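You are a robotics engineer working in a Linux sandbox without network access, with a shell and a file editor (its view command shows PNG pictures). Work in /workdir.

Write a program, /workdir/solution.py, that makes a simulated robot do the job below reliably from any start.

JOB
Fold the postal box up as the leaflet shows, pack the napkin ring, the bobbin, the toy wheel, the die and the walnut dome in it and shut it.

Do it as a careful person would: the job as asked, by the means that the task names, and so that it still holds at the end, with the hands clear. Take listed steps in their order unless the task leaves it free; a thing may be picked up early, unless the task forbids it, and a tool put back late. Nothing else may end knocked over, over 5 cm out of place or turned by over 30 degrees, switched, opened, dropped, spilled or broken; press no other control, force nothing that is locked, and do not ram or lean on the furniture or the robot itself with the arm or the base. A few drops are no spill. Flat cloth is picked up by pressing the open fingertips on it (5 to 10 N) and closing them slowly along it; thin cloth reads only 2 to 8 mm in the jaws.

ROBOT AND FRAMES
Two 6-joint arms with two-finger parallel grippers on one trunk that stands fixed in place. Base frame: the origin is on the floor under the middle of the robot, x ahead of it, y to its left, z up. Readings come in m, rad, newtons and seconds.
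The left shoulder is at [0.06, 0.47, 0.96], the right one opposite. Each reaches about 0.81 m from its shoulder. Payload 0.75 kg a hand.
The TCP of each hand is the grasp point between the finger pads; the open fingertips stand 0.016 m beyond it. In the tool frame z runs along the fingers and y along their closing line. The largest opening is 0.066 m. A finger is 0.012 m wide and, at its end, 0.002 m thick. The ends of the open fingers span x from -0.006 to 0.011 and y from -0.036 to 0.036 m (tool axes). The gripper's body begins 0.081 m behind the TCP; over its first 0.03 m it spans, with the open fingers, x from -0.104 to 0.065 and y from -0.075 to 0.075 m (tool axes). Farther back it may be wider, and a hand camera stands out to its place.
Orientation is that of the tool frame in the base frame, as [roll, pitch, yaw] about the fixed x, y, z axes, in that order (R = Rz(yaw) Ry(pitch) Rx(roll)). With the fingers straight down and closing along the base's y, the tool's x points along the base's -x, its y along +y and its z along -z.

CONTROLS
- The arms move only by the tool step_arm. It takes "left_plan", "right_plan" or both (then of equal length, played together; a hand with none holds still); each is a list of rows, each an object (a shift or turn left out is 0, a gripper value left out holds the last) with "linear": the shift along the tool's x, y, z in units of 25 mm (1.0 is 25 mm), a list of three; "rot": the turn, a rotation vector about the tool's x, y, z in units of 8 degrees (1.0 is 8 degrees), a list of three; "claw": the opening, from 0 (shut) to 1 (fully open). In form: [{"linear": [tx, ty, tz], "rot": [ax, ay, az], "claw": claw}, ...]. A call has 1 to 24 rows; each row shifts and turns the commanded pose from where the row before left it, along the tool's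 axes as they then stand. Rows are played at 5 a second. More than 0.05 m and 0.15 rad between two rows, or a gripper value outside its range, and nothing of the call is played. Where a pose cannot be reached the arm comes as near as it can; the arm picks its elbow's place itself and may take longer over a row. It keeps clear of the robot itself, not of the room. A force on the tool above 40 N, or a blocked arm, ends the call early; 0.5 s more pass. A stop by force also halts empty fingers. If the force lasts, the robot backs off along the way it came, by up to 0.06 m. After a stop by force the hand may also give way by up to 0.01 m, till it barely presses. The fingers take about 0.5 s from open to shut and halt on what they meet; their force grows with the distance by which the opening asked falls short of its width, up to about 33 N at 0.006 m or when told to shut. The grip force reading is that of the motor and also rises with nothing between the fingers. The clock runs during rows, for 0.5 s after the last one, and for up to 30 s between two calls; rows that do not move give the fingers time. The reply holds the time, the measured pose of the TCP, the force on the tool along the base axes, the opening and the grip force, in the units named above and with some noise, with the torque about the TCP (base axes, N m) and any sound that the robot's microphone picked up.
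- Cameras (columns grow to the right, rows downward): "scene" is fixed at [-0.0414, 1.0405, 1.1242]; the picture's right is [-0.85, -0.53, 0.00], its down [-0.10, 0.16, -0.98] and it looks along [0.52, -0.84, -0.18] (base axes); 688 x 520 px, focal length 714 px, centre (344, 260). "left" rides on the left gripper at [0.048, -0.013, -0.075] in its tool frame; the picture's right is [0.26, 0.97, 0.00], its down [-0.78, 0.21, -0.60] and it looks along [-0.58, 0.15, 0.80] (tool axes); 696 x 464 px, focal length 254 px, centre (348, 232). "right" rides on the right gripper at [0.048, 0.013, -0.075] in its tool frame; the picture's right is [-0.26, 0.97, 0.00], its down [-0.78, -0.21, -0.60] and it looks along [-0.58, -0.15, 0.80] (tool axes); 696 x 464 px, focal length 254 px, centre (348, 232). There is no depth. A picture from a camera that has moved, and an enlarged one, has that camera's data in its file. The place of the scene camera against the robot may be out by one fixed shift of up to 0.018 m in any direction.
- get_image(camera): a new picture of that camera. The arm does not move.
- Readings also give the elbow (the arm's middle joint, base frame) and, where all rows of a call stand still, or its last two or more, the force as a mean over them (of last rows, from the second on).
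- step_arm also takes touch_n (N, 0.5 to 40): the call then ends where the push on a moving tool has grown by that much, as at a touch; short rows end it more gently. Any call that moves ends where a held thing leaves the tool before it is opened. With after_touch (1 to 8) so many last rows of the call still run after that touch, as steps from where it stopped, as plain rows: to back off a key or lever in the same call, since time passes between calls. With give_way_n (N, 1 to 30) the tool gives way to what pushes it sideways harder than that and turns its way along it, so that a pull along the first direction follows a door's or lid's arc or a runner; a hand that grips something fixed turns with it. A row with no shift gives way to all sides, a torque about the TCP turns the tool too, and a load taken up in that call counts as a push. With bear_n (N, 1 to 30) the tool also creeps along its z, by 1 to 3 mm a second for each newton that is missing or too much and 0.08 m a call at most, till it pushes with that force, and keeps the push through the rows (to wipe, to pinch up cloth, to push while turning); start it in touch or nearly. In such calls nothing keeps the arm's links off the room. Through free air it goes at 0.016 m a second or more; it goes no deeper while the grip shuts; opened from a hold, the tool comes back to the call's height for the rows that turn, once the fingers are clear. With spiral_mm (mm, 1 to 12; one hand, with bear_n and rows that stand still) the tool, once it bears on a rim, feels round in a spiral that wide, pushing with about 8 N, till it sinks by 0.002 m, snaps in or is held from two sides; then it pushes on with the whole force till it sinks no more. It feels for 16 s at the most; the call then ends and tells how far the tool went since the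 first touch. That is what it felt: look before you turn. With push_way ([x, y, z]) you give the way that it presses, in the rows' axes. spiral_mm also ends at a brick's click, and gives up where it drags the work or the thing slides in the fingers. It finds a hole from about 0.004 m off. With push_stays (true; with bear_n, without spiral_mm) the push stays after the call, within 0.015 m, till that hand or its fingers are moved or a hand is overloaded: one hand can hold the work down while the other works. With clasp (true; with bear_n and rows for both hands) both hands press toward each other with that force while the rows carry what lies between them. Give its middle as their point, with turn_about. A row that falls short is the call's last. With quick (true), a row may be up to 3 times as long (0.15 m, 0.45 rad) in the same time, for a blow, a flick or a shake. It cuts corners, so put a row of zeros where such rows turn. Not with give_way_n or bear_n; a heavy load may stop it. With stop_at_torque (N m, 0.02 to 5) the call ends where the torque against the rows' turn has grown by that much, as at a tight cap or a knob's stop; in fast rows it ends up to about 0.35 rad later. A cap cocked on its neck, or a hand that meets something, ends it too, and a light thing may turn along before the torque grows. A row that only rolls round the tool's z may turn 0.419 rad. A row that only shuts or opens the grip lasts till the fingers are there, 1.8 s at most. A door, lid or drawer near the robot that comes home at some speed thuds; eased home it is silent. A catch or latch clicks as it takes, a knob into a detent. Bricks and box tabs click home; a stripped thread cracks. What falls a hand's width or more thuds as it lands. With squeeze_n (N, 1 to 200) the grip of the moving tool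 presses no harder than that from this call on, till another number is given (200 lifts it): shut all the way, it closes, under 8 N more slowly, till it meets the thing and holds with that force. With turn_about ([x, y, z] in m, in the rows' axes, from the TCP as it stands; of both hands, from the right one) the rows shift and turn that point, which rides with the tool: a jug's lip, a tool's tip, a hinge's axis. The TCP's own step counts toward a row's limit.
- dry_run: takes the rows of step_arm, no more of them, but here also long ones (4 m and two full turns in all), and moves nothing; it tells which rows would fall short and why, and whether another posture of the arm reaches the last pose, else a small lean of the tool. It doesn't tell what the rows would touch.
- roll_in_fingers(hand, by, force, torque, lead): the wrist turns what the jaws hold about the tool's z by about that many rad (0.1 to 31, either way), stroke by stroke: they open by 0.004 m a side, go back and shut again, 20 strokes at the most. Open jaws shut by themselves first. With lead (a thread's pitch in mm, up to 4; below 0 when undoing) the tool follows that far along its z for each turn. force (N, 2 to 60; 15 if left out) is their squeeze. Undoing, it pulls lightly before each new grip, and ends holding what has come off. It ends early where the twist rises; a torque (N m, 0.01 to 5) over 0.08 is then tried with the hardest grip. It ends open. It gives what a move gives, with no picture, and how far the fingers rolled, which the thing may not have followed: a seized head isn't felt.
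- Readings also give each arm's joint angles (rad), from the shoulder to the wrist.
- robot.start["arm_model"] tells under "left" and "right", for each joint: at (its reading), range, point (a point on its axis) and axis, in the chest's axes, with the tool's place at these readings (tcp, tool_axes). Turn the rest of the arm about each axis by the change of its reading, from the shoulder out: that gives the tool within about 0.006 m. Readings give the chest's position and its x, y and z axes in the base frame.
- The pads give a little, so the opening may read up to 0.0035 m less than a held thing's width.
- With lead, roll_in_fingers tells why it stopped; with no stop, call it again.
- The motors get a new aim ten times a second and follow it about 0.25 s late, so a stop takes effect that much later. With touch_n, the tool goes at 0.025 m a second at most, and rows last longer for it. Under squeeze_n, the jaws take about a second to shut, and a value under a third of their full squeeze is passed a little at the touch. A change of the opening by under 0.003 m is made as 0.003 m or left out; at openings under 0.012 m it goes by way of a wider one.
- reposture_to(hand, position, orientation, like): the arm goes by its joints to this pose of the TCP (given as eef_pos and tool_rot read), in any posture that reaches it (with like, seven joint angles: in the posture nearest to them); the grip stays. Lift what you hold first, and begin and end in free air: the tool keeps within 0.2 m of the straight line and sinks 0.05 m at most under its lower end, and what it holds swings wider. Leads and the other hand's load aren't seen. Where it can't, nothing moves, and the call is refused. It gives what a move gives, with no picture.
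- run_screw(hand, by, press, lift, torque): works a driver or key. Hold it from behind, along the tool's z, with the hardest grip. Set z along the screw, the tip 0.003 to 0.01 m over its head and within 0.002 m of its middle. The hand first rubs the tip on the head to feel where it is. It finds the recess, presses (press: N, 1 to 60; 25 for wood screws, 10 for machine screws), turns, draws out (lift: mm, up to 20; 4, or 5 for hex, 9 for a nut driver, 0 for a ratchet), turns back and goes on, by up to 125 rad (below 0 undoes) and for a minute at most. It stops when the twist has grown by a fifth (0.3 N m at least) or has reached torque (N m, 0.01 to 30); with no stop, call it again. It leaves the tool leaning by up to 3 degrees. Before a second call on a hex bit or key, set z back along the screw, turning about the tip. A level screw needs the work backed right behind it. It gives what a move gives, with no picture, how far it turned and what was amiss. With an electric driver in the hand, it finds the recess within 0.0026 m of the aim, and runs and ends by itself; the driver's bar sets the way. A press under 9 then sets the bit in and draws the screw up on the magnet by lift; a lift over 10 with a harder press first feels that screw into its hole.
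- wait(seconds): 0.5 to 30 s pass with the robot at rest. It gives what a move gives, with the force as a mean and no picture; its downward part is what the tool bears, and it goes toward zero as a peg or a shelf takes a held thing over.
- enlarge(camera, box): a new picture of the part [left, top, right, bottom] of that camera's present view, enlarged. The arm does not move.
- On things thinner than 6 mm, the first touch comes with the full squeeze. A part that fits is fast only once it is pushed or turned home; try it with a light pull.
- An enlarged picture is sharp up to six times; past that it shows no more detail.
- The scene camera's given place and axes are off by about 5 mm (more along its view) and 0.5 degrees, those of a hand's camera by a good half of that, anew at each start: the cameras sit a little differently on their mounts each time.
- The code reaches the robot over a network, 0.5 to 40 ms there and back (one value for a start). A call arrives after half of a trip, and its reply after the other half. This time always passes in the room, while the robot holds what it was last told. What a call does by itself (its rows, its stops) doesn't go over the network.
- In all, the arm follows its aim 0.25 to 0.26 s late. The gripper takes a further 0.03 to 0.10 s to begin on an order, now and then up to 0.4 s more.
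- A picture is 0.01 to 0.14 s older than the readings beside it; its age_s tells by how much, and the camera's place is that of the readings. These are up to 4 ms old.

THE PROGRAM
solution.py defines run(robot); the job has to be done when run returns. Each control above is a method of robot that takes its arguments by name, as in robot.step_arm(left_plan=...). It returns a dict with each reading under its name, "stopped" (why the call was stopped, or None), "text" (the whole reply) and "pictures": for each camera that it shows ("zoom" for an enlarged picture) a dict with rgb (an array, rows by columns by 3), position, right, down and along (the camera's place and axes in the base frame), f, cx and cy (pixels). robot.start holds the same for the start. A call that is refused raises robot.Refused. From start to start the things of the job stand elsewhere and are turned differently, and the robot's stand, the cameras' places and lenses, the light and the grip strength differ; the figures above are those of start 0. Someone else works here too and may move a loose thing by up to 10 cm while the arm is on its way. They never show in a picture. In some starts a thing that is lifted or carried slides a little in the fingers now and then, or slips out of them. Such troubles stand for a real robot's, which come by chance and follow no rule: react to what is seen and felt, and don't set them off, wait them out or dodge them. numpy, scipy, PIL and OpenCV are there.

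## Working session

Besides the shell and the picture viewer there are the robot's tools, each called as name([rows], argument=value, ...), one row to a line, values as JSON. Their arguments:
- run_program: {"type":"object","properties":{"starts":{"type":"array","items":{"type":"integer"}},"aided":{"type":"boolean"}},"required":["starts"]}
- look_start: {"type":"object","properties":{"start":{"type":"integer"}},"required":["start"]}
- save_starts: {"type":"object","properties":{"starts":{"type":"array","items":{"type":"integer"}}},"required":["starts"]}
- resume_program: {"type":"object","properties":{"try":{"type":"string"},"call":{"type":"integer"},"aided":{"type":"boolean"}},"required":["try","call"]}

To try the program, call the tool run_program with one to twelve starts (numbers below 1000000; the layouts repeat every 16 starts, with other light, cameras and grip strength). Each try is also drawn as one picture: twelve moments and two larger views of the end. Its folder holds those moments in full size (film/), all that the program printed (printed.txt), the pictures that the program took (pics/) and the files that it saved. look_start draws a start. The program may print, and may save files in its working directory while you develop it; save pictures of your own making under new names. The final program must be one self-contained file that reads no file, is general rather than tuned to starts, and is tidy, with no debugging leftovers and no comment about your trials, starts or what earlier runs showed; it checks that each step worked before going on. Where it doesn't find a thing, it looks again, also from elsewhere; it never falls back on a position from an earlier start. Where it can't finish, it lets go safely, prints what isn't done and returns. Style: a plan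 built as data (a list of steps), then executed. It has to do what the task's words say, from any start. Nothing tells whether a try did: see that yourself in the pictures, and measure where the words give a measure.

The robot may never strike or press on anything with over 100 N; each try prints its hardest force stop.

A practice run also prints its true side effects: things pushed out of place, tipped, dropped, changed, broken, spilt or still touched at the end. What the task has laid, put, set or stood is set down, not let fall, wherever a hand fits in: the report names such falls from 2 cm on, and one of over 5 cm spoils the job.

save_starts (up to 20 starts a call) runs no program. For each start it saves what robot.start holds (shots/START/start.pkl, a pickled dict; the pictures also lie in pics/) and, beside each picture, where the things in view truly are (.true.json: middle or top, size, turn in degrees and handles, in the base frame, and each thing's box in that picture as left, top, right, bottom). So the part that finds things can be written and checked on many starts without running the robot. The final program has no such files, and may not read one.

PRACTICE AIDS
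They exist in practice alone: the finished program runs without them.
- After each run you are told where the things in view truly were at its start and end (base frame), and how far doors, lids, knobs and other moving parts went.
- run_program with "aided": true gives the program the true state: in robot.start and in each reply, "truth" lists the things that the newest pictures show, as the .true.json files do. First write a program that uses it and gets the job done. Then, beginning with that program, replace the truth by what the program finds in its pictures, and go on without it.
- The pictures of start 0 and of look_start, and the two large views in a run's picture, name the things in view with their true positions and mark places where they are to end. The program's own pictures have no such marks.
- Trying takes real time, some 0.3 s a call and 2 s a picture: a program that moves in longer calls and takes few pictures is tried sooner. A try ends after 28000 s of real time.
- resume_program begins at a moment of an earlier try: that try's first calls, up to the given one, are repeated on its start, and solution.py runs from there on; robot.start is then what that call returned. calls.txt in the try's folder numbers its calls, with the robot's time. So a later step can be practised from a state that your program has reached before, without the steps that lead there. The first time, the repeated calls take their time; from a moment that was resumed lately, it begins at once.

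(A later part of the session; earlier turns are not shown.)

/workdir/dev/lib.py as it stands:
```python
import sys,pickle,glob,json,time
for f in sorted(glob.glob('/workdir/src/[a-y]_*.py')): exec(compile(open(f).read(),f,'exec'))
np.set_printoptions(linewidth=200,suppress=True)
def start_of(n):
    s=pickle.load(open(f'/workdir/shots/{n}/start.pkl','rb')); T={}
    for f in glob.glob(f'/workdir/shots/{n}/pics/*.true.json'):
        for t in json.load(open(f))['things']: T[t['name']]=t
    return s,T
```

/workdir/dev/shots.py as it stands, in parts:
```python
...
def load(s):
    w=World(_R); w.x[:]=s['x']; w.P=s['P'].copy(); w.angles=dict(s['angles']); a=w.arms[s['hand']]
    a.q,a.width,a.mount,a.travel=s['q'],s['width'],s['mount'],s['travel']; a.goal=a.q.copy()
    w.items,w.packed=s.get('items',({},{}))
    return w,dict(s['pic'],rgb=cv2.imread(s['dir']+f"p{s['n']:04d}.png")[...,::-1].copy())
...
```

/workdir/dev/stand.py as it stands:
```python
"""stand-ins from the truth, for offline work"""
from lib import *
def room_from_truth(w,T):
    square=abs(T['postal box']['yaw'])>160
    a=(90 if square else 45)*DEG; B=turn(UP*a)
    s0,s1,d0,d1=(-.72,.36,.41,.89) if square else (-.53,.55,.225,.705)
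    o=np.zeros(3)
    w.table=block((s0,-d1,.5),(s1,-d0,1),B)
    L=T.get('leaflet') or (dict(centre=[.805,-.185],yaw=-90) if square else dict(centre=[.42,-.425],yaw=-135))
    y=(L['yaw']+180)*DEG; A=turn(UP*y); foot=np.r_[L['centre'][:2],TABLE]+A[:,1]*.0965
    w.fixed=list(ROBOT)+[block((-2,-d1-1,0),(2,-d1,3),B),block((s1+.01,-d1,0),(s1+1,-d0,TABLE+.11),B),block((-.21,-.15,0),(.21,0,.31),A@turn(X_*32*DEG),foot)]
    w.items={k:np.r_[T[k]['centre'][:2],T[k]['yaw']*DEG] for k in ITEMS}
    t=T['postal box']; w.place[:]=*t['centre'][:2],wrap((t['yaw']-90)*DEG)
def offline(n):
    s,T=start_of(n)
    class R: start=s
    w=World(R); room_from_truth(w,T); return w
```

```bash
cd /workdir && cat src/g_survey.py && cat /tmp/r1.py && cat dev/at.py
```

```text
# ---------------------------------------------------------------- finding the box and the table

CELL = 4 * MM
SHAPE = 100                                                     # half the side of a shape's mask, cells
GRID = np.stack([*np.meshgrid(np.arange(-0.1, 1.1, CELL), np.arange(-0.9, 0.9, CELL), indexing="ij")], -1)
GRID = np.dstack([GRID, np.full(GRID.shape[:2], TABLE)])


def on_table(view, c, R, image):
    """An image as it lies on the table's plane, and which cells of it the picture shows."""
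    px, depth = project(view.pic, c, R, GRID)
    mx, my = px.astype("f4").transpose(2, 0, 1)
    hidden = cv2.remap(view.hidden, mx, my, cv2.INTER_NEAREST, borderValue=1)
    mx[depth < 0.02] = -9
    return cv2.remap(image, mx, my, cv2.INTER_LINEAR), (hidden == 0) & (depth > 0.02)


def best_spot(evidence, shapes, allowed):
    """The best (score, cell, key) at which a shape covers evidence and has none round it. Shapes are masks by key."""
    rows, columns = (np.flatnonzero(allowed.any(k)) for k in (1, 0))
    window, best = np.s_[rows[0]:rows[-1] + 1, columns[0]:columns[-1] + 1], (-1, None, None)
    padded = cv2.copyMakeBorder(evidence.astype("f4"), *[SHAPE] * 4, cv2.BORDER_CONSTANT)
    padded = padded[rows[0]:rows[-1] + 1 + 2 * SHAPE, columns[0]:columns[-1] + 1 + 2 * SHAPE]
    for key, mask in shapes:
        ring = grown(mask, 5) - mask
        pattern = (mask / max(mask.sum(), 1) - ring / max(ring.sum(), 1)).astype("f4") / 2
        score = np.where(allowed[window], cv2.matchTemplate(padded, pattern, cv2.TM_CCORR), -1)
        if score.max() > best[0]:
            best = score.max(), GRID[window].reshape(-1, 3)[score.argmax(), :2], key
    return best


def shape(polygons):
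    mask = np.zeros((2 * SHAPE + 1,) * 2, "u1")
    for pts in polygons:
        cv2.fillPoly(mask, [np.round((pts[:, 1::-1] / CELL + SHAPE) * 8).astype("i4")], 1, shift=3)
    return mask


def search_box(view, c, R, angles, near, span, swing):
    """The box's place, within a span and a swing of another, that fits a picture best; with a score up to 1."""
    def shadow(heading):
        t, B = box_frame([*near[:2], heading])
        pts = [(PANELS[name]["poly"] @ E[:, :2].T + at) @ B.T + t for name, (E, at) in frames.items()]
        return heading, shape(c - t + (p - c) * ((c[2] - TABLE) / np.maximum(c[2] - p[:, 2:], 0.02)) for p in pts)

    frames, step = panel_frames(angles), 3 if swing < 90 else 6
    headings = near[2] + np.arange(-swing, swing + 1, step) * DEG
    allowed = np.linalg.norm(GRID[..., :2] - near[:2], axis=2) <= span
    score, at, heading = best_spot(on_table(view, c, R, view.evidence)[0], map(shadow, headings), allowed)
    return score, np.r_[at, heading]


def finger_mask(view, arm, opening):
    """Where a hand's fingers are in its picture."""
    pts = fingers_at(np.zeros(3), np.eye(3), opening)
    return view.drawn(*arm.mount, np.split(pts, 2))


def overlook(world, hand, pts, worth, reach, lowest=0.0):
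    """Go where a hand's camera shows the most of these points of the table. Gives the view and how well each shows."""
    arm, best = world.arms[hand], (0, None, None)
    screens = ROBOT + world.obstacles(hand)[len(world.fixed):]
    near = world.vantages(hand, worth @ pts / worth.sum(), reach, (0, 15, 30, 45), lowest)
    for pose, far in near[::len(near) // 150 + 1]:
        c, R = world.camera(hand, pose)
        px, depth = project(arm.view.pic, c, R, pts)
        x, y = np.clip(px, 0, arm.view.size - 1).astype(int).T
        shows = (px > 15).all(1) & (px < arm.view.size - 15).all(1) & (depth > 0) & (arm.view.hidden[y, x] == 0)
        shows &= distance(c + (pts - c)[:, None] * np.linspace(0.5, 0.93, 6)[:, None], screens).min(1) > 0
        shows = shows * ramp((c[2] - TABLE) / np.linalg.norm(pts - c, axis=1), 0.45, 0.9)
        best = max(best, (shows @ worth / worth.sum() / (1 + 0.08 * far), pose, shows), key=lambda option: option[0])
    if best[1] is None:
        return None, 0 * worth
    world.travel(hand, best[1])
    return View(world.picture(hand)), best[2]


def first_looks(world):
    """Find the blank and look the table over from high above, since nothing else is known yet."""
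    for hand, arm in world.arms.items():
        pic = world.robot.start["pictures"][hand]
        arm.mount, arm.view = fit_mount(pic, hand, arm.width)[0], View(pic)
        arm.view.hidden = grown(finger_mask(arm.view, arm, OPEN), 12)
        arm.swing([arm.q - [0, 0.25, 0, 0, 0, 0], arm.joints_for(*rest_pose(hand)[:2])])
    world.place[:] = 0.4, 0, 0
    world.search_scene()
    t, B = box_frame(world.place)
    away = np.sign(B[0, 1])                                     # the side of the blank that is far from the robot
    world.fixed = ROBOT + [block((-1, away * 0.2, 0), (1, away, 1), B, t), block((-1, -1, 0), (1, 1, 0.01), B, t)]
    pts = np.array([(u, v * away, 0) for u in np.arange(-0.3, 0.6, 0.05) for v in np.arange(-0.2, 0.35, 0.05)])
    blank, views = (np.abs(pts[:, 1]) < 0.13) & (pts[:, 0] < 0.2), []
    near, far = sorted(HANDS, key=lambda hand: np.linalg.norm(shoulder(hand) - t))
    worth = 1 + 2.0 * blank + 2.0 * (np.hypot(pts[:, 0] - 0.2, pts[:, 1] - 0.2 * away) < 0.11)
    for hand in (near, near, far, near, far):
        if len(views) < 3:
            world.rest(world.arms[hand].other.hand)
            view, shows = overlook(world, hand, placed(pts, *box_frame(world.place)), worth + 0.7 * blank, 0.44, 1.05)
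            if view and world.match(hand, view):
                views.append((hand, world.arms[hand].q, view))
            worth = worth * (1 - 0.9 * shows)
    if not views:
        raise Failed("the blank can't be made out")
    return views


def table_map(world, views):
    """For each cell of the table's plane: 1 if a view shows the table's blue, -1 if not; and the blue's slope."""
    t, B = box_frame(world.place)
    blank = shape((PANELS[name]["poly"] @ E[:, :2].T + at) @ B.T for name, (E, at) in panel_frames(world.angles).items())
    blank = cv2.warpAffine(blank, np.c_[np.eye(2), (t - GRID[0, 0])[1::-1] / CELL - SHAPE], GRID.shape[1::-1])
    found, slope = np.full(blank.shape, np.nan), np.zeros(GRID.shape)
    for hand, q, view in views:
        rgb = np.log(cv2.GaussianBlur(view.pic["rgb"].astype("f4"), (0, 0), 1.5) + 4)
        blue, shown = on_table(view, *world.camera(hand, world.arms[hand].pose(q)), rgb @ np.float32([-1, -1, 2]))
        beside = blue[shown & (grown(blank, 7) > grown(blank, 2))]
        if len(beside):
            blue = np.clip(blue - np.percentile(beside, 65), -0.35, 0)
            found = np.fmax(found, np.where(shown, 2 * ramp(blue, -0.22, -0.08) - 1, np.nan))
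            slope[..., :2] += np.dstack(np.gradient(blue)) * (grown(~shown | blank, 2) == 0)[..., None]
    return np.where(grown(blank, 2), 0, np.nan_to_num(found)), slope


def edge_towards(pts, slope, way, least, most):
    """How clearly, and how far out in a direction, the blue ends along a straight line."""
    drop = np.histogram(pts @ way, np.arange(least, most, CELL), weights=-slope @ way)[0]
    drop = np.convolve(drop, np.hanning(7), "same")
    return drop.max(), least + (drop.argmax() + 0.5) * CELL


def find_room(world, views):
    """The table's edges, the wall behind it, what stands beyond its ends, and the leaflet."""
    (found, slope), (t, B) = table_map(world, views), box_frame(world.place)
    close = slope.any(2) & (np.abs((GRID - t) @ B) < (0.75, 0.55, 1)).all(2)
    pts, slope, away = (GRID - t)[close], slope[close], np.sign(B[0, 1])

    def edges(angle):
        along, across = level(angle), level(angle + np.pi / 2) * away
        return np.array([edge_towards(pts, slope, *line) for line in (
            (-across, 0.06, 0.35), (across, 0.24, 0.5), (along, 0.25, 0.75), (-along, 0.3, 0.75))]).T

    angle = max(world.place[2] + np.arange(-25, 25.1, 0.5) * DEG, key=lambda a: edges(a)[0].sum())
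    (clear, (before, behind, *ends)), depth = edges(angle), 0.48
    behind = behind if clear[1] > 10 and abs(before + behind - depth) < 0.05 else depth - before
    ends = [sign * (end if sure > 10 else 0.6) for sign, end, sure in zip((-1, 1), ends[::-1], clear[:1:-1])]
    B, low, high = turn(UP * angle), -away * before, away * behind
    world.table = block((ends[0], low, -0.2), (ends[1], high, 0.3), B, t)
    world.fixed = ROBOT + [block((-2, high, -0.3), (2, high + away, 2), B, t)]
    world.fixed += [block((end + sign * 0.01, low, -1), (end + sign, high, 0.11), B, t) for end, sign in zip(ends, (-1, 1))]
    foot = np.array([(-0.21, 0, 0), (0.21, 0, 0), (0.21, 0.06, 0), (-0.21, 0.06, 0)])
    headings = angle + (away < 0) * np.pi + np.arange(-12, 13) * DEG
    depth = (GRID - t) @ B[:, 1] * away
    score, at, heading = best_spot(-found, [(a, shape([foot @ turn(UP * a).T])) for a in headings],
                                   (depth > 0.1) & (depth < behind - 0.05) & (np.abs((GRID - t) @ B[:, 0]) < 0.3))
    world.fixed.append(block((-0.21, -0.15, 0), (0.21, 0, 0.31), turn(UP * (heading + np.pi)) @ turn(X_ * 32 * DEG), np.r_[at, TABLE]))
    note_room(found, angle, before, behind, ends, score, at, heading)
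import sys; sys.path.insert(0,'/workdir/dev')
from at import *
w,k,true=at_mark('105_start17',746)
print(w.items, w.place)
for s in w.fixed[3:]: print(s[0].round(3),s[2].round(3),s[1][:,2].round(2))
w.shift(np.array([.409,-.008,54*DEG])); w.angles['back wall']=24*DEG
w.items['napkin ring']=np.array([.602,-.230,0]); name='napkin ring'
for hand in HANDS:
  for lean in (0,12,24,34,42,49,56,63,70):
    best=None
    for sg in (1,-1):
      p,R=holding(name,w.items[name],lean*sg,YAWS); p,R=np.stack([p,hovering(p,R)],1),np.stack([R,R],1)
      q=w.arms[hand].joints_for(p,R); solids=w.obstacles(hand,but=name,arms=False,thick=HALF)
      g=np.array([joint_margin(q)/.12,distance(placed(BODY,p,R),solids).min((1,2))/.02,distance(fingers_at(p,R,.064),solids).min((1,2))/.006,(distance(link_points(hand,np.nan_to_num(q),p,R),solids).min((1,2))-.035)/.02,(placed(CORNERS,p,R)[...,2].min((1,2))-TABLE)/.02])
      j=g.min(0).argmax(); print(hand,lean*sg,round(YAWS[j]/DEG),g[:,j].round(2))
"""a world as it was at a mark"""
from shots import *
import lib
def at_mark(run,n):
    w=World(_R); d,arms,last,true,k=pickle.load(open(glob.glob(f'/workdir/runs/{run}*/mark{n}.pkl')[0],'rb'))
    w.x[:]=d.pop('x'); w.__dict__.update(d)
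    for h,a in w.arms.items():
        a.__dict__.update(arms[h]); a.view=View(_S['pictures'][h]); a.view.hidden=grown(finger_mask(a.view,a,OPEN),12)
    return w,k,true
from shots import _R,_S
def at_call(run,mark,n):
    """a world at a mark, with the arms as they stood after call n"""
    w,k,true=at_mark(run,mark)
    for e in pickle.load(open(glob.glob(f'/workdir/runs/{run}*/log.pkl')[0],'rb')):
        if e['n']<=n:
            a=w.arms[e['h']]; a.q=np.array(e['r'][e['h']+'_joint angles'])[JOINTS]; a.goal=e['goal']; a.width=a.opening=e['r'][e['h']+'_grip_width']
    return w,k,true
```

```bash
cd /workdir && cat dev/sol_whole.py && cat dev/s.sh && cat dev/build.py && ls dev
```

```text
import sys; sys.path.insert(0,'/workdir/dev')
from rig import *
def run(robot): whole(robot,maxfails=6)
#!/bin/bash
# s.sh run call k1 [levels] [opts]
cat > /workdir/solution.py <<F
import sys; sys.path.insert(0,'/workdir/dev')
from rig import *
def run(robot):
    w,k=begin(robot,'$1',$2,${5:-maxfails=1}); go(w,k,$3,levels={$4})
F
"""concatenate src into one file without the logging calls"""
import glob,re,ast,sys
text=''.join(open(f).read() for f in sorted(glob.glob('/workdir/src/*.py')))
text=text.replace('measure(self, hand, free, options[0][0])','self.match(hand, View(self.picture(hand)), free)')
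lines=text.split('\n'); drop=set()
for node in ast.walk(ast.parse(text)):
    if isinstance(node,ast.Expr) and isinstance(node.value,ast.Call) and isinstance(node.value.func,ast.Name) and node.value.func.id in('note','report','seen','note_room','note_items','note_spot','note_trouble'):
        drop|=set(range(node.lineno-1,node.end_lineno))
text='\n'.join(l for i,l in enumerate(lines) if i not in drop)
tree=ast.parse(text)
assert not re.search(r'\b(note\w*|report|seen|measure)\(',text)
open(sys.argv[1] if len(sys.argv)>1 else '/workdir/solution.py','w').write(text)
print(len(text.split('\n')),'lines; longest',max(map(len,text.split('\n'))))
__pycache__
at.py
base.py
build.py
cal1.pkl
cal1.py
cal2.py
cal3.py
card.py
dry.py
dryall.sh
ed.py
env1.py
exp.py
fake.py
fing1.py
fl.py
gap.py
geo1.py
geo2.py
geo3.py
id.py
id2.py
id3.py
jl.py
jl2.py
lagfit.py
lagkf.py
lg.py
lib.py
mont.py
mount.py
o.sh
ov.sh
plot.py
prim.py
prim2.py
prim3.py
prim4.py
prim5.py
prim6.py
prim7.py
prim8.py
pry.py
recal.py
reg.py
reg2.py
rig.py
s.sh
sc2.py
selfcol.py
shots.py
show.sh
sol_whole.py
st.sh
stand.py
true_poses.npy
views.py
vis.py
```

```bash
cd /workdir && cat dev/rig.py && python /tmp/r1.py && ls runs/105_start17 | head -30
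```

```text
from lib import *
import lib, traceback
from stand import room_from_truth
class Counted:
    """counts the robot's calls so that a try can be resumed at a mark"""
    def __init__(s,robot,n=0): s.r=robot; s.n=n; s.start=robot.start; s.Refused=robot.Refused; s.truth={}; s.clock=0
    def __getattr__(s,k):
        if k.startswith('_'): raise AttributeError(k)
        def call(**o):
            s.n+=1; r=getattr(s.r,k)(**o); s.clock=r.get('clock',s.clock)
            if r.get('pictures'): s.truth={t['name']:t for t in r.get('truth',[])}; TRUE.update(s.truth)
            for l in r['text'].split('\n'):
                if re.search('(?i)sound|microphone|click|thud|crack',l): print('   SOUND',s.n,l[:100])
            if k=='step_arm' and 'w' in OPT:
                h='left' if 'left_plan' in o else 'right'; a=OPT['w'].arms[h]
                LOG.append(dict(n=s.n,h=h,aim=inverse(h,*a.command),goal=a.goal.copy(),sense=a.sense.copy(),bias=a.bias.copy(),trim=a.trim.copy(),boost=a.boost,rows=len(o[h+'_plan']),r={k:v for k,v in r.items() if k.startswith(h) or k in('stopped','clock')},by=sys._getframe(3).f_code.co_name))
            for key in r:
                if 'out of reach' in key: print('   CLIP',s.n,r[key][:100])
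            if r.get('stopped'): print('   STOP',s.n,r['stopped'][:120])
            return r
        return call
LOG=[]; LAST={}; SHOTS=[]; TRUE={}; OPT=dict(level=1,sync=True,scene=False)
def tell(w):
    d={k[11:]:round(t['now']) for k,t in w.robot.truth.items() if 'now' in t}
    for k,t in w.robot.truth.items():
        if k=='postal box': d['box']=(*t['centre'][:2],(t['yaw']-90)%360,t['tilt'])
        if k in ITEMS: d[k]=(*t['centre'],t['tilt'])
    def differs(a,b): return a!=b if np.isscalar(a) or np.isscalar(b) else (np.abs(np.subtract(a,b))>([.0025,.0025,1.5 if a[2]>1 else .002,1.5])).any()
    ch={k:v for k,v in d.items() if differs(LAST.get(k,0),v)}; LAST.update(ch)
    if ch: print('   T',w.robot.n,str(ch).replace("'",''))
_picture=World.picture
def picture(w,hand):
    pic=_picture(w,hand); n=w.robot.n
    cv2.imwrite(f'p{n:04d}.png',pic['rgb'][...,::-1])
    if hand=='scene': tell(w); return pic
    a=w.arms[hand]
    SHOTS.append(dict(n=n,hand=hand,pic={k:v for k,v in pic.items() if k!='rgb'},cam=w.camera(hand),x=w.x.copy(),P=w.P.copy(),angles=dict(w.angles),q=a.q.copy(),width=a.width,mount=a.mount,travel=a.travel,truth=dict(TRUE),shown=list(w.robot.truth),tag=sys._getframe(1).f_code.co_name,step=OPT.get('step'),items=pickle.loads(pickle.dumps((w.items,w.packed)))))
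    tell(w); return pic
World.picture=picture
def true_angles(w): return {**w.angles,**{k[11:]:t['now']*DEG for k,t in TRUE.items() if 'now' in t and k[11:] in PANELS}}
def true_place(): t=TRUE['postal box']; return np.r_[t['centre'][:2],wrap((t['yaw']-90)*DEG)]
def scene_shot(w):
    pic=OPT['scenepic']; c,R=stated_camera(pic); t,B=box_frame(w.place)
    px,d=project(pic,c,R,t+B@(-.04,0,.06)); h=pic['f']*.17/d
    box=[int(max(0,px[0]-h*1.3)),int(max(0,px[1]-h)),int(min(688,px[0]+h*1.3)),int(min(520,px[1]+h))]
    z=w.robot.enlarge(camera='scene',box=box)['pictures']['zoom']; cv2.imwrite(f's{w.robot.n:04d}.png',z['rgb'][...,::-1]); tell(w)
def note(w,arm,tag,level=1):
    if w is None: print('     ',tag,arm.force.round()); return
    t=[(w.point_in_box(arm.tip(f))/MM).round(1) for f in (1,-1)]; g=arm.pose(arm.goal); p=arm.pose()
    B=box_frame(w.place)[1]
    print(f'  {w.robot.n} {tag}: {arm.hand[0]} tips {t[0]} {t[1]} lag {((g[0]-p[0])@B/MM).round(1)} F {(arm.force@B).round()} w {arm.width/MM:.1f}/{arm.opening/MM:.1f} sq {arm.squeeze:.0f}'.replace('  ',' ').replace('  ',' '))
    if level>1 and OPT['level']>1:
        if OPT['scene']: scene_shot(w)
        else: w.picture(arm.hand)
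def report(w,route):
    B=w.table[1]; f=lambda pl:f'{(pl[:2]@B[:2,:2]*[1,-1]).round(3)} {pl[2]/DEG:.0f}'
    pl,ways,ch,_,c=route[0]; way=ways[ch[0]]; way.hand=HANDS[ch[1]]
    print(f'  route from {f(w.place)} ->',f(pl) if (pl!=w.place).any() else 'here',way.hand,f'cost {way.cost:.2f} score {1.3-c**(1/3):.2f}',{k:v for k,v in way.__dict__.items() if k in('most','flip','tilt','grip','top','figures')},(way.jaws.flip,way.jaws.lean) if hasattr(way,'jaws') else '')
def seen(w,hand,fit,free):
    if SHOTS: SHOTS[-1]['free']=list(free)
    if fit is None: print(f'  {w.robot.n} look: no fit'); return
    ta=true_angles(w); x=w.x+fit['gain']@fit['x'][:6]; e=x[36:]-true_place() if TRUE else np.zeros(3)
    print(f"  {w.robot.n} look {hand[0]} n {fit['count']} good {fit['good']:.2f}{'' if fit['sound'] else ' UNSOUND'} dx {(fit['x'][:3]/MM).round(1)} err {(e[:2]/MM).round(1)} {wrap(e[2])/DEG:.1f}",{k:(round(fit['angles'][k]/DEG),round(ta[k]/DEG) if 'postal box '+k in w.robot.truth else None) for k in free} or '')
def measure(w,hand,free,doubt):
    view=View(w.picture(hand)); print(f'  doubt {doubt:.1f}',end=''); return w.match(hand,view,free)
def note_room(found,angle,before,behind,ends,score,at,heading): print(f'  room angle {angle/DEG:.1f} before {before:.3f} behind {behind:.3f} ends {np.round(ends,2)} leaflet {score:.2f} {at.round(3)} {heading/DEG:.0f}')
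def item_error(w,name,at): return ((at[:2]-TRUE[name]['centre'][:2]-(w.place-true_place())[:2])/MM).round(1) if name in TRUE else ''
def note_items(w,fits): print('  items',' '.join(f'{k[:3]} {c:.1f} {s:.2f} {item_error(w,k,at)}' for k,(c,s,at) in fits.items()))
def note_spot(w,name,score,at,costs):
    if SHOTS: SHOTS[-1]['name']=name
    print(f'  {w.robot.n} spot {name} {score:.2f} moved {((at-w.items[name])[:2]/MM).round(1)} err {item_error(w,name,at)}',{k[:3]:round(float(v),1) for k,v in costs.items()})
_stock=take_stock
def counted_stock(w,step):
    OPT['fails']=OPT.get('fails',0)+1
    if OPT['fails']>OPT.get('maxfails',2): raise SystemExit
    _stock(w,step)
def note_trouble(w,e):
    if not isinstance(e,(Failed,w.robot.Refused)): print('BUG'); traceback.print_exc(file=sys.stdout,limit=-3,chain=False)
lib.note_trouble=note_trouble; lib.take_stock=counted_stock; lib.note_room=note_room; lib.note_items=note_items; lib.note_spot=note_spot
lib.note=note; lib.report=report; lib.seen=seen; lib.measure=measure
def state(w,k):
    d={k:v for k,v in w.__dict__.items() if k not in('robot','arms')}
    return pickle.dumps((d,{h:{k:v for k,v in a.__dict__.items() if k not in('robot','errors','view','other')} for h,a in w.arms.items()},LAST,TRUE,k))
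def mark(w,k,extra=''):
    open(f'mark{w.robot.n}.pkl','wb').write(state(w,k)); print('MARK',w.robot.n,f'{w.robot.clock:.0f}s {time.time()-OPT["t0"]:.0f}s  [{k}]',extra); done()
def begin(robot,run=None,call=0,**opt):
    sys.stdout=open('out.txt','w',buffering=1); OPT.update(opt,t0=time.time())
    w=World(Counted(robot,call)); k=0; OPT['w']=w
    if run:
        d,arms,last,true,k=pickle.load(open(glob.glob(f'/workdir/runs/{run}*/mark{call}.pkl')[0],'rb'))
        w.x[:]=d.pop('x'); w.__dict__.update(d); LAST.update(last); TRUE.update(true)
        for h,a in w.arms.items():
            a.__dict__.update(arms[h])
            if 'doubt' not in arms[h]: a.bias=np.zeros(6); a.doubt[:6,:6]*=2
        pics=pickle.load(open(glob.glob(f'/workdir/runs/{run}*/pics.pkl')[0],'rb'))
    else: pics=robot.start['pictures']; TRUE.update({t['name']:t for t in robot.start.get('truth',[])})
    pickle.dump(pics,open('pics.pkl','wb')); OPT['scenepic']=pics['scene']
    for h,a in w.arms.items(): a.view=View(pics[h]); a.view.hidden=grown(finger_mask(a.view,a,OPEN),12)
    return w,k
def truth_survey(w):
    pics=w.robot.start['pictures']
    for h,a in w.arms.items(): a.mount,g=fit_mount(pics[h],h,a.width); print(h,g)
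    room_from_truth(w,TRUE); w.disturbed(.005,.02); w.rest('left'); w.inspect('right'); w.rest('right'); w.inspect('left')
def go(w,k0,k1=99,levels={},plan=None):
    plan=plan or make_plan(); P=Planner(w)
    try:
        for k in range(k0,min(k1,len(plan))):
            OPT['step']=k; OPT['level']=levels.get(k,1); mark(w,k,plan[k].what); carry_out(w,P,plan[k:])
        mark(w,k+1,'end')
    except (Exception,SystemExit): traceback.print_exc(file=sys.stdout,limit=-3,chain=False)
    finally: done()
def whole(robot,k1=99,levels={},**opt):
    w,k=begin(robot,**opt)
    try: survey(w)
    except Exception: traceback.print_exc(file=sys.stdout); return done()
    go(w,0,k1,levels)
    for h in HANDS:
        with suppress(Failed): w.rest(h)
def done(): pickle.dump(SHOTS,open('shots.pkl','wb')); pickle.dump(LOG,open('log.pkl','wb'))
{'bobbin': array([ 0.2455, -0.397 ,  0.    ]), 'toy wheel': array([0.64109524, 0.08387994, 1.30899694]), 'die': array([ 0.577     , -0.0125    , -0.13089969]), 'walnut dome': array([ 0.5765, -0.0905,  0.    ]), 'napkin ring': array([ 0.601, -0.156,  0.   ])} [0.47238024 0.05768936 0.90881549]
[ 0.885 -0.806  1.592] [2.   0.5  1.15] [0. 0. 1.]
[-0.424 -1.064  0.296] [0.495 0.248 0.555] [0. 0. 1.]
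[1.07  0.443 0.296] [0.495 0.248 0.555] [0. 0. 1.]
[ 0.467 -0.439  0.832] [0.21  0.075 0.155] [ 0.39 -0.36  0.85]
left 0 0 [-8.33 -3.66 -3.51 -0.1   4.8 ]
left 0 0 [-8.33 -3.66 -3.51 -0.1   4.8 ]
left 12 0 [-8.33 -3.71 -5.13 -1.64  4.47]
left -12 0 [-8.33 -2.53 -2.2   1.5   4.06]
left 24 0 [-8.33 -3.69 -6.89 -3.21  2.96]
left -24 0 [-8.33 -1.24 -0.84  3.03  3.18]
left 34 30 [-8.33 -4.64 -7.12 -2.84  1.59]
left -34 0 [-8.33 -0.22  0.15  4.21  2.37]
left 42 30 [-8.33 -5.05 -7.6  -4.07  0.47]
left -42 0 [-8.33  0.53  0.92  4.59  1.68]
left 49 30 [-8.33 -5.24 -7.94 -5.02 -0.5 ]
left -49 0 [-8.33  0.26  0.89  3.83  1.06]
left 56 30 [-8.33 -5.5  -7.89 -5.85 -1.46]
left -56 0 [-8.33  0.07  0.89  3.37  0.43]
left 63 30 [-8.33 -6.01 -7.89 -6.53 -2.38]
left -63 0 [-8.33 -0.66  0.89  2.37 -0.18]
left 70 30 [-8.33 -6.36 -7.88 -7.07 -3.26]
left -70 0 [-8.33 -0.38  0.92  1.2  -0.79]
right 0 105 [-0.61 -1.31 -1.37  0.12  4.8 ]
right 0 105 [-0.61 -1.31 -1.37  0.12  4.8 ]
right 12 315 [ 1.25 -3.08 -2.06 -0.24  4.47]
right -12 150 [ 2.65 -2.32 -0.87 -0.67  4.06]
right 24 210 [-0.45 -0.45 -2.93  2.56  2.96]
right -24 150 [ 4.24 -3.11 -3.08 -1.4   3.18]
right 34 210 [-1.32 -0.   -2.5   2.67  1.59]
right -34 30 [-1.12 -0.33 -2.85  2.65  2.37]
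right 42 210 [-2.39  0.07 -2.17  2.79  0.47]
right -42 30 [-2.11 -0.01 -2.48  2.76  1.68]
right 49 225 [ 0.57 -0.02 -3.47  2.62 -0.5 ]
right -49 30 [-3.32  0.42 -2.17  2.59  1.06]
right 56 225 [-0.15  0.08 -3.44  2.51 -1.46]
right -56 45 [ 0.04  0.13 -3.47  2.7   0.43]
right 63 225 [-1.04 -0.06 -3.41  1.4  -2.38]
right -63 45 [-0.81  0.08 -3.43  1.64 -0.18]
right 70 225 [-2.09 -0.16 -3.38  0.22 -3.26]
right -70 45 [-1.83 -0.1  -3.4   0.48 -0.79]
calls.txt
film
film.png
log.pkl
mark114.pkl
mark137.pkl
mark157.pkl
mark177.pkl
mark199.pkl
mark21.pkl
mark261.pkl
mark290.pkl
mark333.pkl
mark363.pkl
mark386.pkl
mark425.pkl
mark462.pkl
mark507.pkl
mark557.pkl
mark616.pkl
mark659.pkl
mark683.pkl
mark701.pkl
mark726.pkl
mark746.pkl
mark93.pkl
out.txt
p0004.png
p0006.png
p0008.png
```

```bash
cd /workdir && ls runs/105_start17/film && tail -40 runs/105_start17/out.txt | cut -c1-220; python - <<'E'
import json,glob
f=glob.glob('/workdir/shots/1/*scene*.true.json')+glob.glob('/workdir/shots/1/pics/*scene*.true.json')
print(f)
for t in json.load(open(f[0])):
    if 'postal box ' not in t['name']: print(t)
E
```

```text
00_0s.png
01_40s.png
02_124s.png
03_181s.png
04_253s.png
05_393s.png
06_545s.png
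07_841s.png
08_984s.png
09_1151s.png
10_1421s.png
11_1590s.png
  809 look r n 79 good 0.99 dx [-0.1  0.5  0.2] err [2.6 2.4] -0.2 
  items wal 2.2 0.92 [2.9 2.1] die 3.8 0.85 [-0.6  1.1] toy 4.5 0.82 [1.4 3.1] bob 5.6 0.89 [1.4 1.1] nap 14.4 0.64 [0.9 0.1]
  814 look l n 214 good 0.97 dx [-0.1 -0.  -0.3] err [2.8 2.5] -0.3 
  items wal 2.0 0.93 [1.2 1.5] die 3.8 0.85 [-0.8  1. ] toy 4.5 0.82 [1.2 3. ] bob 5.6 0.89 [1.2 1. ] nap 9.4 0.79 [1.2 1.5]
  route from [0.283 0.296] 54 -> [0.301 0.286] 53 left cost 0.00 score -1.41 {} 
Trying to pack the napkin ring: there is no place for the box where the hands can do this.
  doubt 0.8  816 look l n 110 good 0.99 dx [-0.6 -0.2  0.2] err [3.  3.1] -0.3 
  820 look r n 77 good 1.00 dx [ 0.2 -0.6  0.1] err [2.5 3.2] -0.2 
  items wal 2.3 0.91 [3.  2.8] die 3.8 0.85 [-0.5  0.3] toy 4.7 0.82 [1.5 2.3] nap 5.0 0.86 [ 1.5 -0.2]
  822 look r n 134 good 0.99 dx [ 0.5  0.3 -0.1] err [2.5 2.8] -0.2 
  items wal 2.3 0.91 [3.  3.2] die 3.8 0.85 [-0.5  0.7] toy 4.7 0.82 [1.5 2.7] nap 5.0 0.86 [1.5 0.2] bob 5.4 0.91 [ 1.5 -0.3]
  route from [0.283 0.296] 54 -> [0.321 0.274] 53 left cost 0.00 score -1.41 {} 
Trying to pack the napkin ring: there is no place for the box where the hands can do this.
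  doubt 1.0  825 look r n 191 good 0.98 dx [-1.6  0.4  0.7] err [4.  3.3] -0.5 
  827 look r n 139 good 0.99 dx [-0.2 -0.5  0.1] err [3.4 3.6] -0.3 
  items wal 1.9 0.93 [2.1 0.9] die 3.8 0.85 [0.1 0.4] toy 3.8 0.85 [0.6 1.9] nap 14.0 0.61 [ 0.6 -0.1]
  830 look r n 308 good 0.98 dx [ 0.3 -0.4  0.1] err [3.  3.5] -0.3 
  items wal 1.9 0.93 [2.5 1. ] die 3.4 0.87 [1.  1.5] toy 3.8 0.85 [1. 2.] bob 4.8 0.92 [0. 0.] nap 14.0 0.61 [1. 0.]
  835 look l n 180 good 0.97 dx [ 0.2  0.  -0.2] err [3.  3.4] -0.3 
  items wal 1.7 0.94 [1.  0.6] die 2.2 0.92 [-0.5  0.6] toy 3.8 0.85 [1.  2.1] bob 4.8 0.92 [-0.   0.1] nap 7.6 0.82 [1.  0.6]
  route from [0.284 0.296] 54 -> [0.321 0.286] 53 left cost 0.00 score -1.41 {} 
Trying to pack the napkin ring: there is no place for the box where the hands can do this.
  doubt 0.9  837 look l n 110 good 1.00 dx [-0.3 -0.1 -0.3] err [3.1 3.7] -0.4 
  841 look r n 98 good 0.98 dx [ 0.1 -0.2  0.1] err [2.9 3.6] -0.3 
  items wal 2.0 0.93 [1.1 2.4] die 3.5 0.86 [0.6 1.4] toy 5.3 0.79 [2.1 3.4] nap 5.7 0.86 [ 1.1 -0.6]
  843 look r n 16 good 1.00 dx [ 0.2 -0.1 -0. ] err [2.8 3.5] -0.3 
  items wal 2.0 0.93 [1.2 2.5] die 3.5 0.86 [0.7 1.5] toy 5.3 0.79 [2.2 3.5] bob 5.5 0.90 [-0.3  0.5] nap 5.7 0.86 [ 1.2 -0.5]
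  route from [0.284 0.295] 54 -> [0.321 0.274] 53 left cost 0.00 score -1.41 {} 
Trying to pack the napkin ring: there is no place for the box where the hands can do this.
Traceback (most recent call last):
  File "/workdir/dev/rig.py", line 108, in go
    OPT['step']=k; OPT['level']=levels.get(k,1); mark(w,k,plan[k].what); carry_out(w,P,plan[k:])
                                                                         ~~~~~~~~~^^^^^^^^^^^^^^
  File "/workdir/src/m_run.py", line 53, in carry_out
    take_stock(world, step)
    ~~~~~~~~~~^^^^^^^^^^^^^
  File "/workdir/dev/rig.py", line 75, in counted_stock
    if OPT['fails']>OPT.get('maxfails',2): raise SystemExit
                                           ^^^^^^^^^^^^^^^^
SystemExit
['/workdir/shots/1/pics/000_scene.true.json']Traceback (most recent call last):
  File "<stdin>", line 5, in <module>
TypeError: string indices must be integers, not 'str'
```

View /workdir/runs/105_start17/film.png

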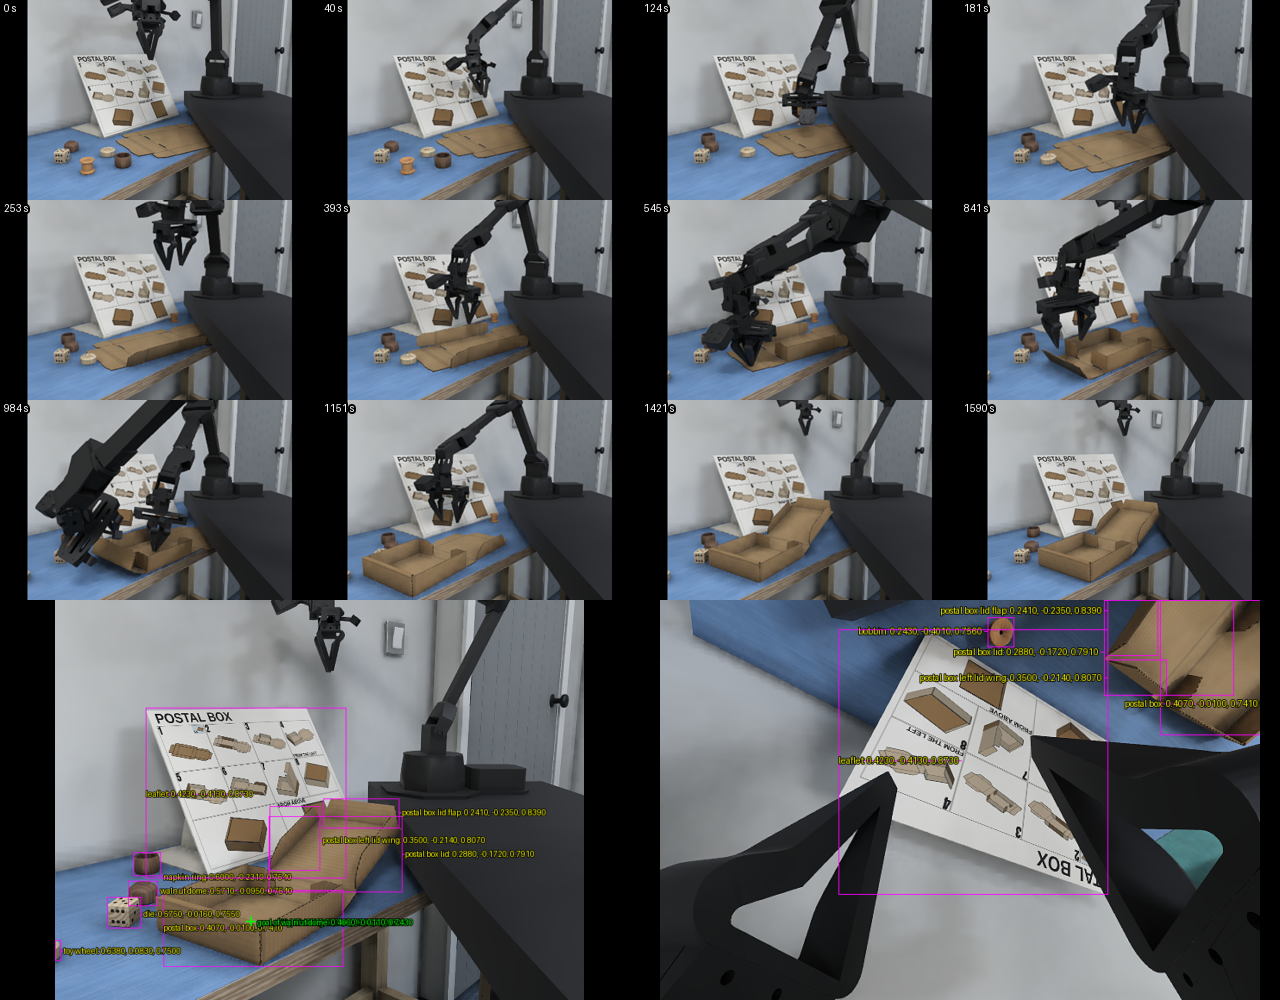

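```bash
cd /workdir && cp -r src /tmp/src_105 && cat dev/ed.py && grep -n "shift(\|packed" src/*.py dev/dry.py dev/rig.py | cut -c1-170 && grep -n "class Failed" -A16 src/a_math.py && cat dev/dry.py
```

```text
def sub(f,a,b,n=1):
    f='/workdir/'+f; s=open(f).read(); assert s.count(a)>=1,(f,a); open(f,'w').write(s.replace(a,b) if n==0 else s.replace(a,b,n))
def between(f,a,b,new):
    """replace from the start of a up to the start of b"""
    f='/workdir/'+f; s=open(f).read(); i=s.index(a); j=s.index(b,i+1) if b else len(s); open(f,'w').write(s[:i]+new+s[j:])
src/f_world.py:58:        self.packed = {}                                        # the same of each that lies in the box
src/f_world.py:84:    def shift(self, place):
src/f_world.py:86:        local = {name: self.point_in_box(np.r_[at[:2], 0]) for name, at in self.packed.items()}
src/f_world.py:89:            self.packed[name][:2] = self.to_base((at, np.eye(3)))[0][:2]
src/f_world.py:132:        solids = self.fixed + (solids + [item_solid(*item) for item in self.packed.items()]) * (thick > 0)
src/f_world.py:250:                self.shift(place)
src/f_world.py:254:                    self.shift(kept[0])
src/f_world.py:276:        states = [self.angles] + [sprung] * ("lid" in free and bool(self.packed))
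src/f_world.py:315:        self.shift(place)
src/h_things.py:34:        for name, at in {**world.items, **world.packed}.items():
src/h_things.py:132:            world.packed[name] = world.items.pop(name)
src/j_two.py:606:        world.shift(world.place + level(world.place[2]) * (world.point_in_box(arm.tip(way.brace[0]))[0] + 0.0895))
src/k_items.py:97:            world.packed[name] = world.items.pop(name)
src/k_items.py:149:        return self.name in world.packed
src/k_items.py:177:        """How well the thing can be packed with the box at each place: in one go, or by taking it anew on the way."""
src/k_items.py:191:        others = [world.point_in_box(np.r_[at[:2], 0])[:2] for at in world.packed.values()] + [(1, 1)]
src/l_plan.py:156:        angles, stages, stay, loaded = world.angles, [], True, bool(world.packed)
src/l_plan.py:254:        held = [item_solid(name, np.r_[world.point_in_box(np.r_[at[:2], 0])[:2]], HALF) for name, at in world.packed.items()]
src/l_plan.py:305:        world.shift(start + (end - start) * np.clip(share, 0, 1.1))
src/m_run.py:77:        print("The box is folded, packed and shut.")
dev/dry.py:9:def snap(w,tag): SNAP.append((tag,w.place.copy(),dict(w.angles),{k:v.copy() for k,v in {**w.items,**w.packed}.items()}))
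dev/dry.py:14:    if slot is not None: w.packed[name]=w.items.pop(name)
dev/dry.py:18:    w.shift(end+RNG.normal(size=3)*[.005,.005,.025]); snap(w,'drag')
dev/dry.py:33:            w.angles=s.result(w.angles); w.shift(w.place+RNG.normal(size=3)*[.002,.002,.01])
dev/rig.py:37:    SHOTS.append(dict(n=n,hand=hand,pic={k:v for k,v in pic.items() if k!='rgb'},cam=w.camera(hand),x=w.x.copy(),P=w.P.copy(),angles=dict(w.angles),q=a.q.co
21:class Failed(Exception):
22-    """A step could not be carried out."""
23-
24-    weight = 1.0                # how much of a try it uses up
25-
26-
27-class Stopped(Failed):
28-    """A move was stopped by a force on the tool."""
29-
30-    weight = 0.5
31-
32-
33-class Moved(Failed):
34-    """Something is not where it was last seen, so the step has to be planned anew."""
35-
36-    weight = 0.25
37-
"""the planner on a layout without the robot: python dev/dry.py start..."""
import sys; sys.path.insert(0,'/workdir/dev')
from stand import *
import lib, traceback
from plot import *
V=int(os.environ.get('V',0)) if (os:=__import__('os')) else 0
EV=[]; SNAP=[]
def sd(w,p): return (np.array(p[:2])@w.table[1][:2,:2]*[1,-1]).round(2)
def snap(w,tag): SNAP.append((tag,w.place.copy(),dict(w.angles),{k:v.copy() for k,v in {**w.items,**w.packed}.items()}))
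def carry(w,name,to,slot=None):
    floor=TABLE+2*HALF*(slot is not None); c=transport(w,name,picks(w,name),to,floor)
    if c is None: raise Failed('no hand can bring '+name)
    at=w.items[name]; w.items[name]=np.r_[to[:2],c[4]]
    if slot is not None: w.packed[name]=w.items.pop(name)
    EV.append(('P' if slot is not None else 'p')+name[0]+f'{c[1][0].upper()}{abs(c[2])}:{c[0]:.1f}'); V and print('   carry',name,sd(w,at),'->',sd(w,to),c[1],c[2],round(c[0],2)); snap(w,'carry '+name); return c[1]
def slide(self,way,arm,end):
    w=self.world; EV.append(f'D{np.linalg.norm((end-w.place)[:2])*100:.0f}'); V and print('   drag',sd(w,w.place),'->',sd(w,end),round(end[2]/DEG),arm.hand)
    w.shift(end+RNG.normal(size=3)*[.005,.005,.025]); snap(w,'drag')
lib.carry=carry; Planner.slide=slide; lib.report=lambda w,r:None
def run(n):
    global RNG; RNG=np.random.default_rng(n); EV.clear(); SNAP.clear(); t0=time.time()
    w=offline(n); P=Planner(w); plan=make_plan(); snap(w,'start'); low=[]
    try:
        for k,s in enumerate(plan):
            way=P.prepare(plan[k:]); sc=P.scores(s,w.angles,w.place[None],.5)[1][0]; low.append((round(sc,2),k))
            V and print(k,s.what,way.hand,sd(w,w.place),round(w.place[2]/DEG),round(sc,2))
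            EV.append(str(k)) if EV[-1:] and not EV[-1].isdigit() else 0
            for t in range(4*isinstance(s,Pack)):
                try: s.do(w,way,P); break
                except Failed as e:
                    if t==3: raise
                    EV.append('X'); P.distrust(s,way); way=P.prepare(plan[k:])
            w.angles=s.result(w.angles); w.shift(w.place+RNG.normal(size=3)*[.002,.002,.01])
    except Failed as e: EV.append('FAILED '+s.what+': '+str(e)); snap(w,'failed')
    print(n,f'{time.time()-t0:.0f}s',' '.join(EV),'low',[(float(a),b) for a,b in sorted(low)[:3]],flush=True)
    import resource; print('  rss',resource.getrusage(0).ru_maxrss//1024)
    return w
def draw(w,name):
    tiles=[]; B=w.table[1][:2,:2]
    def px(p): s,d=(np.atleast_2d(p)[:,:2]@B*[1,-1]).T; c=w.table[0][:2]@B*[1,-1]; return np.c_[190-(s-c[0])*300,100-(d-c[1])*300].round().astype('i4')
    for tag,pl,ang,items in SNAP[:20]:
        im=np.full((230,380,3),255,'u1')
        for c,R,h,_ in [w.table]+w.fixed:
            cv2.polylines(im,[cv2.convexHull(px(c+np.array(list(product((1,-1),repeat=3)))*h@R.T))],True,(150,150,150))
        t,Bb=box_frame(pl)
        for k,(R,at) in panel_frames(ang).items(): cv2.polylines(im,[px((PANELS[k]['poly']@R[:,:2].T+at)@Bb.T+t)],True,(40,100,160))
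        for k,at in items.items(): cv2.circle(im,tuple(map(int,px(at)[0])),6,(0,0,200)); cv2.putText(im,k[0],tuple(map(int,px(at)[0]+(-4,4))),0,.35,(0,0,0))
        cv2.putText(im,tag,(3,12),0,.4,(0,0,0)); tiles.append(im)
    tiles+=[tiles[0]*0]*(-len(tiles)%4); cv2.imwrite(name,np.vstack([np.hstack(tiles[i:i+4]) for i in range(0,len(tiles),4)]))
if __name__=='__main__':
    for n in map(int,sys.argv[1:]): draw(run(n),f'/tmp/dry{n}.png')
```

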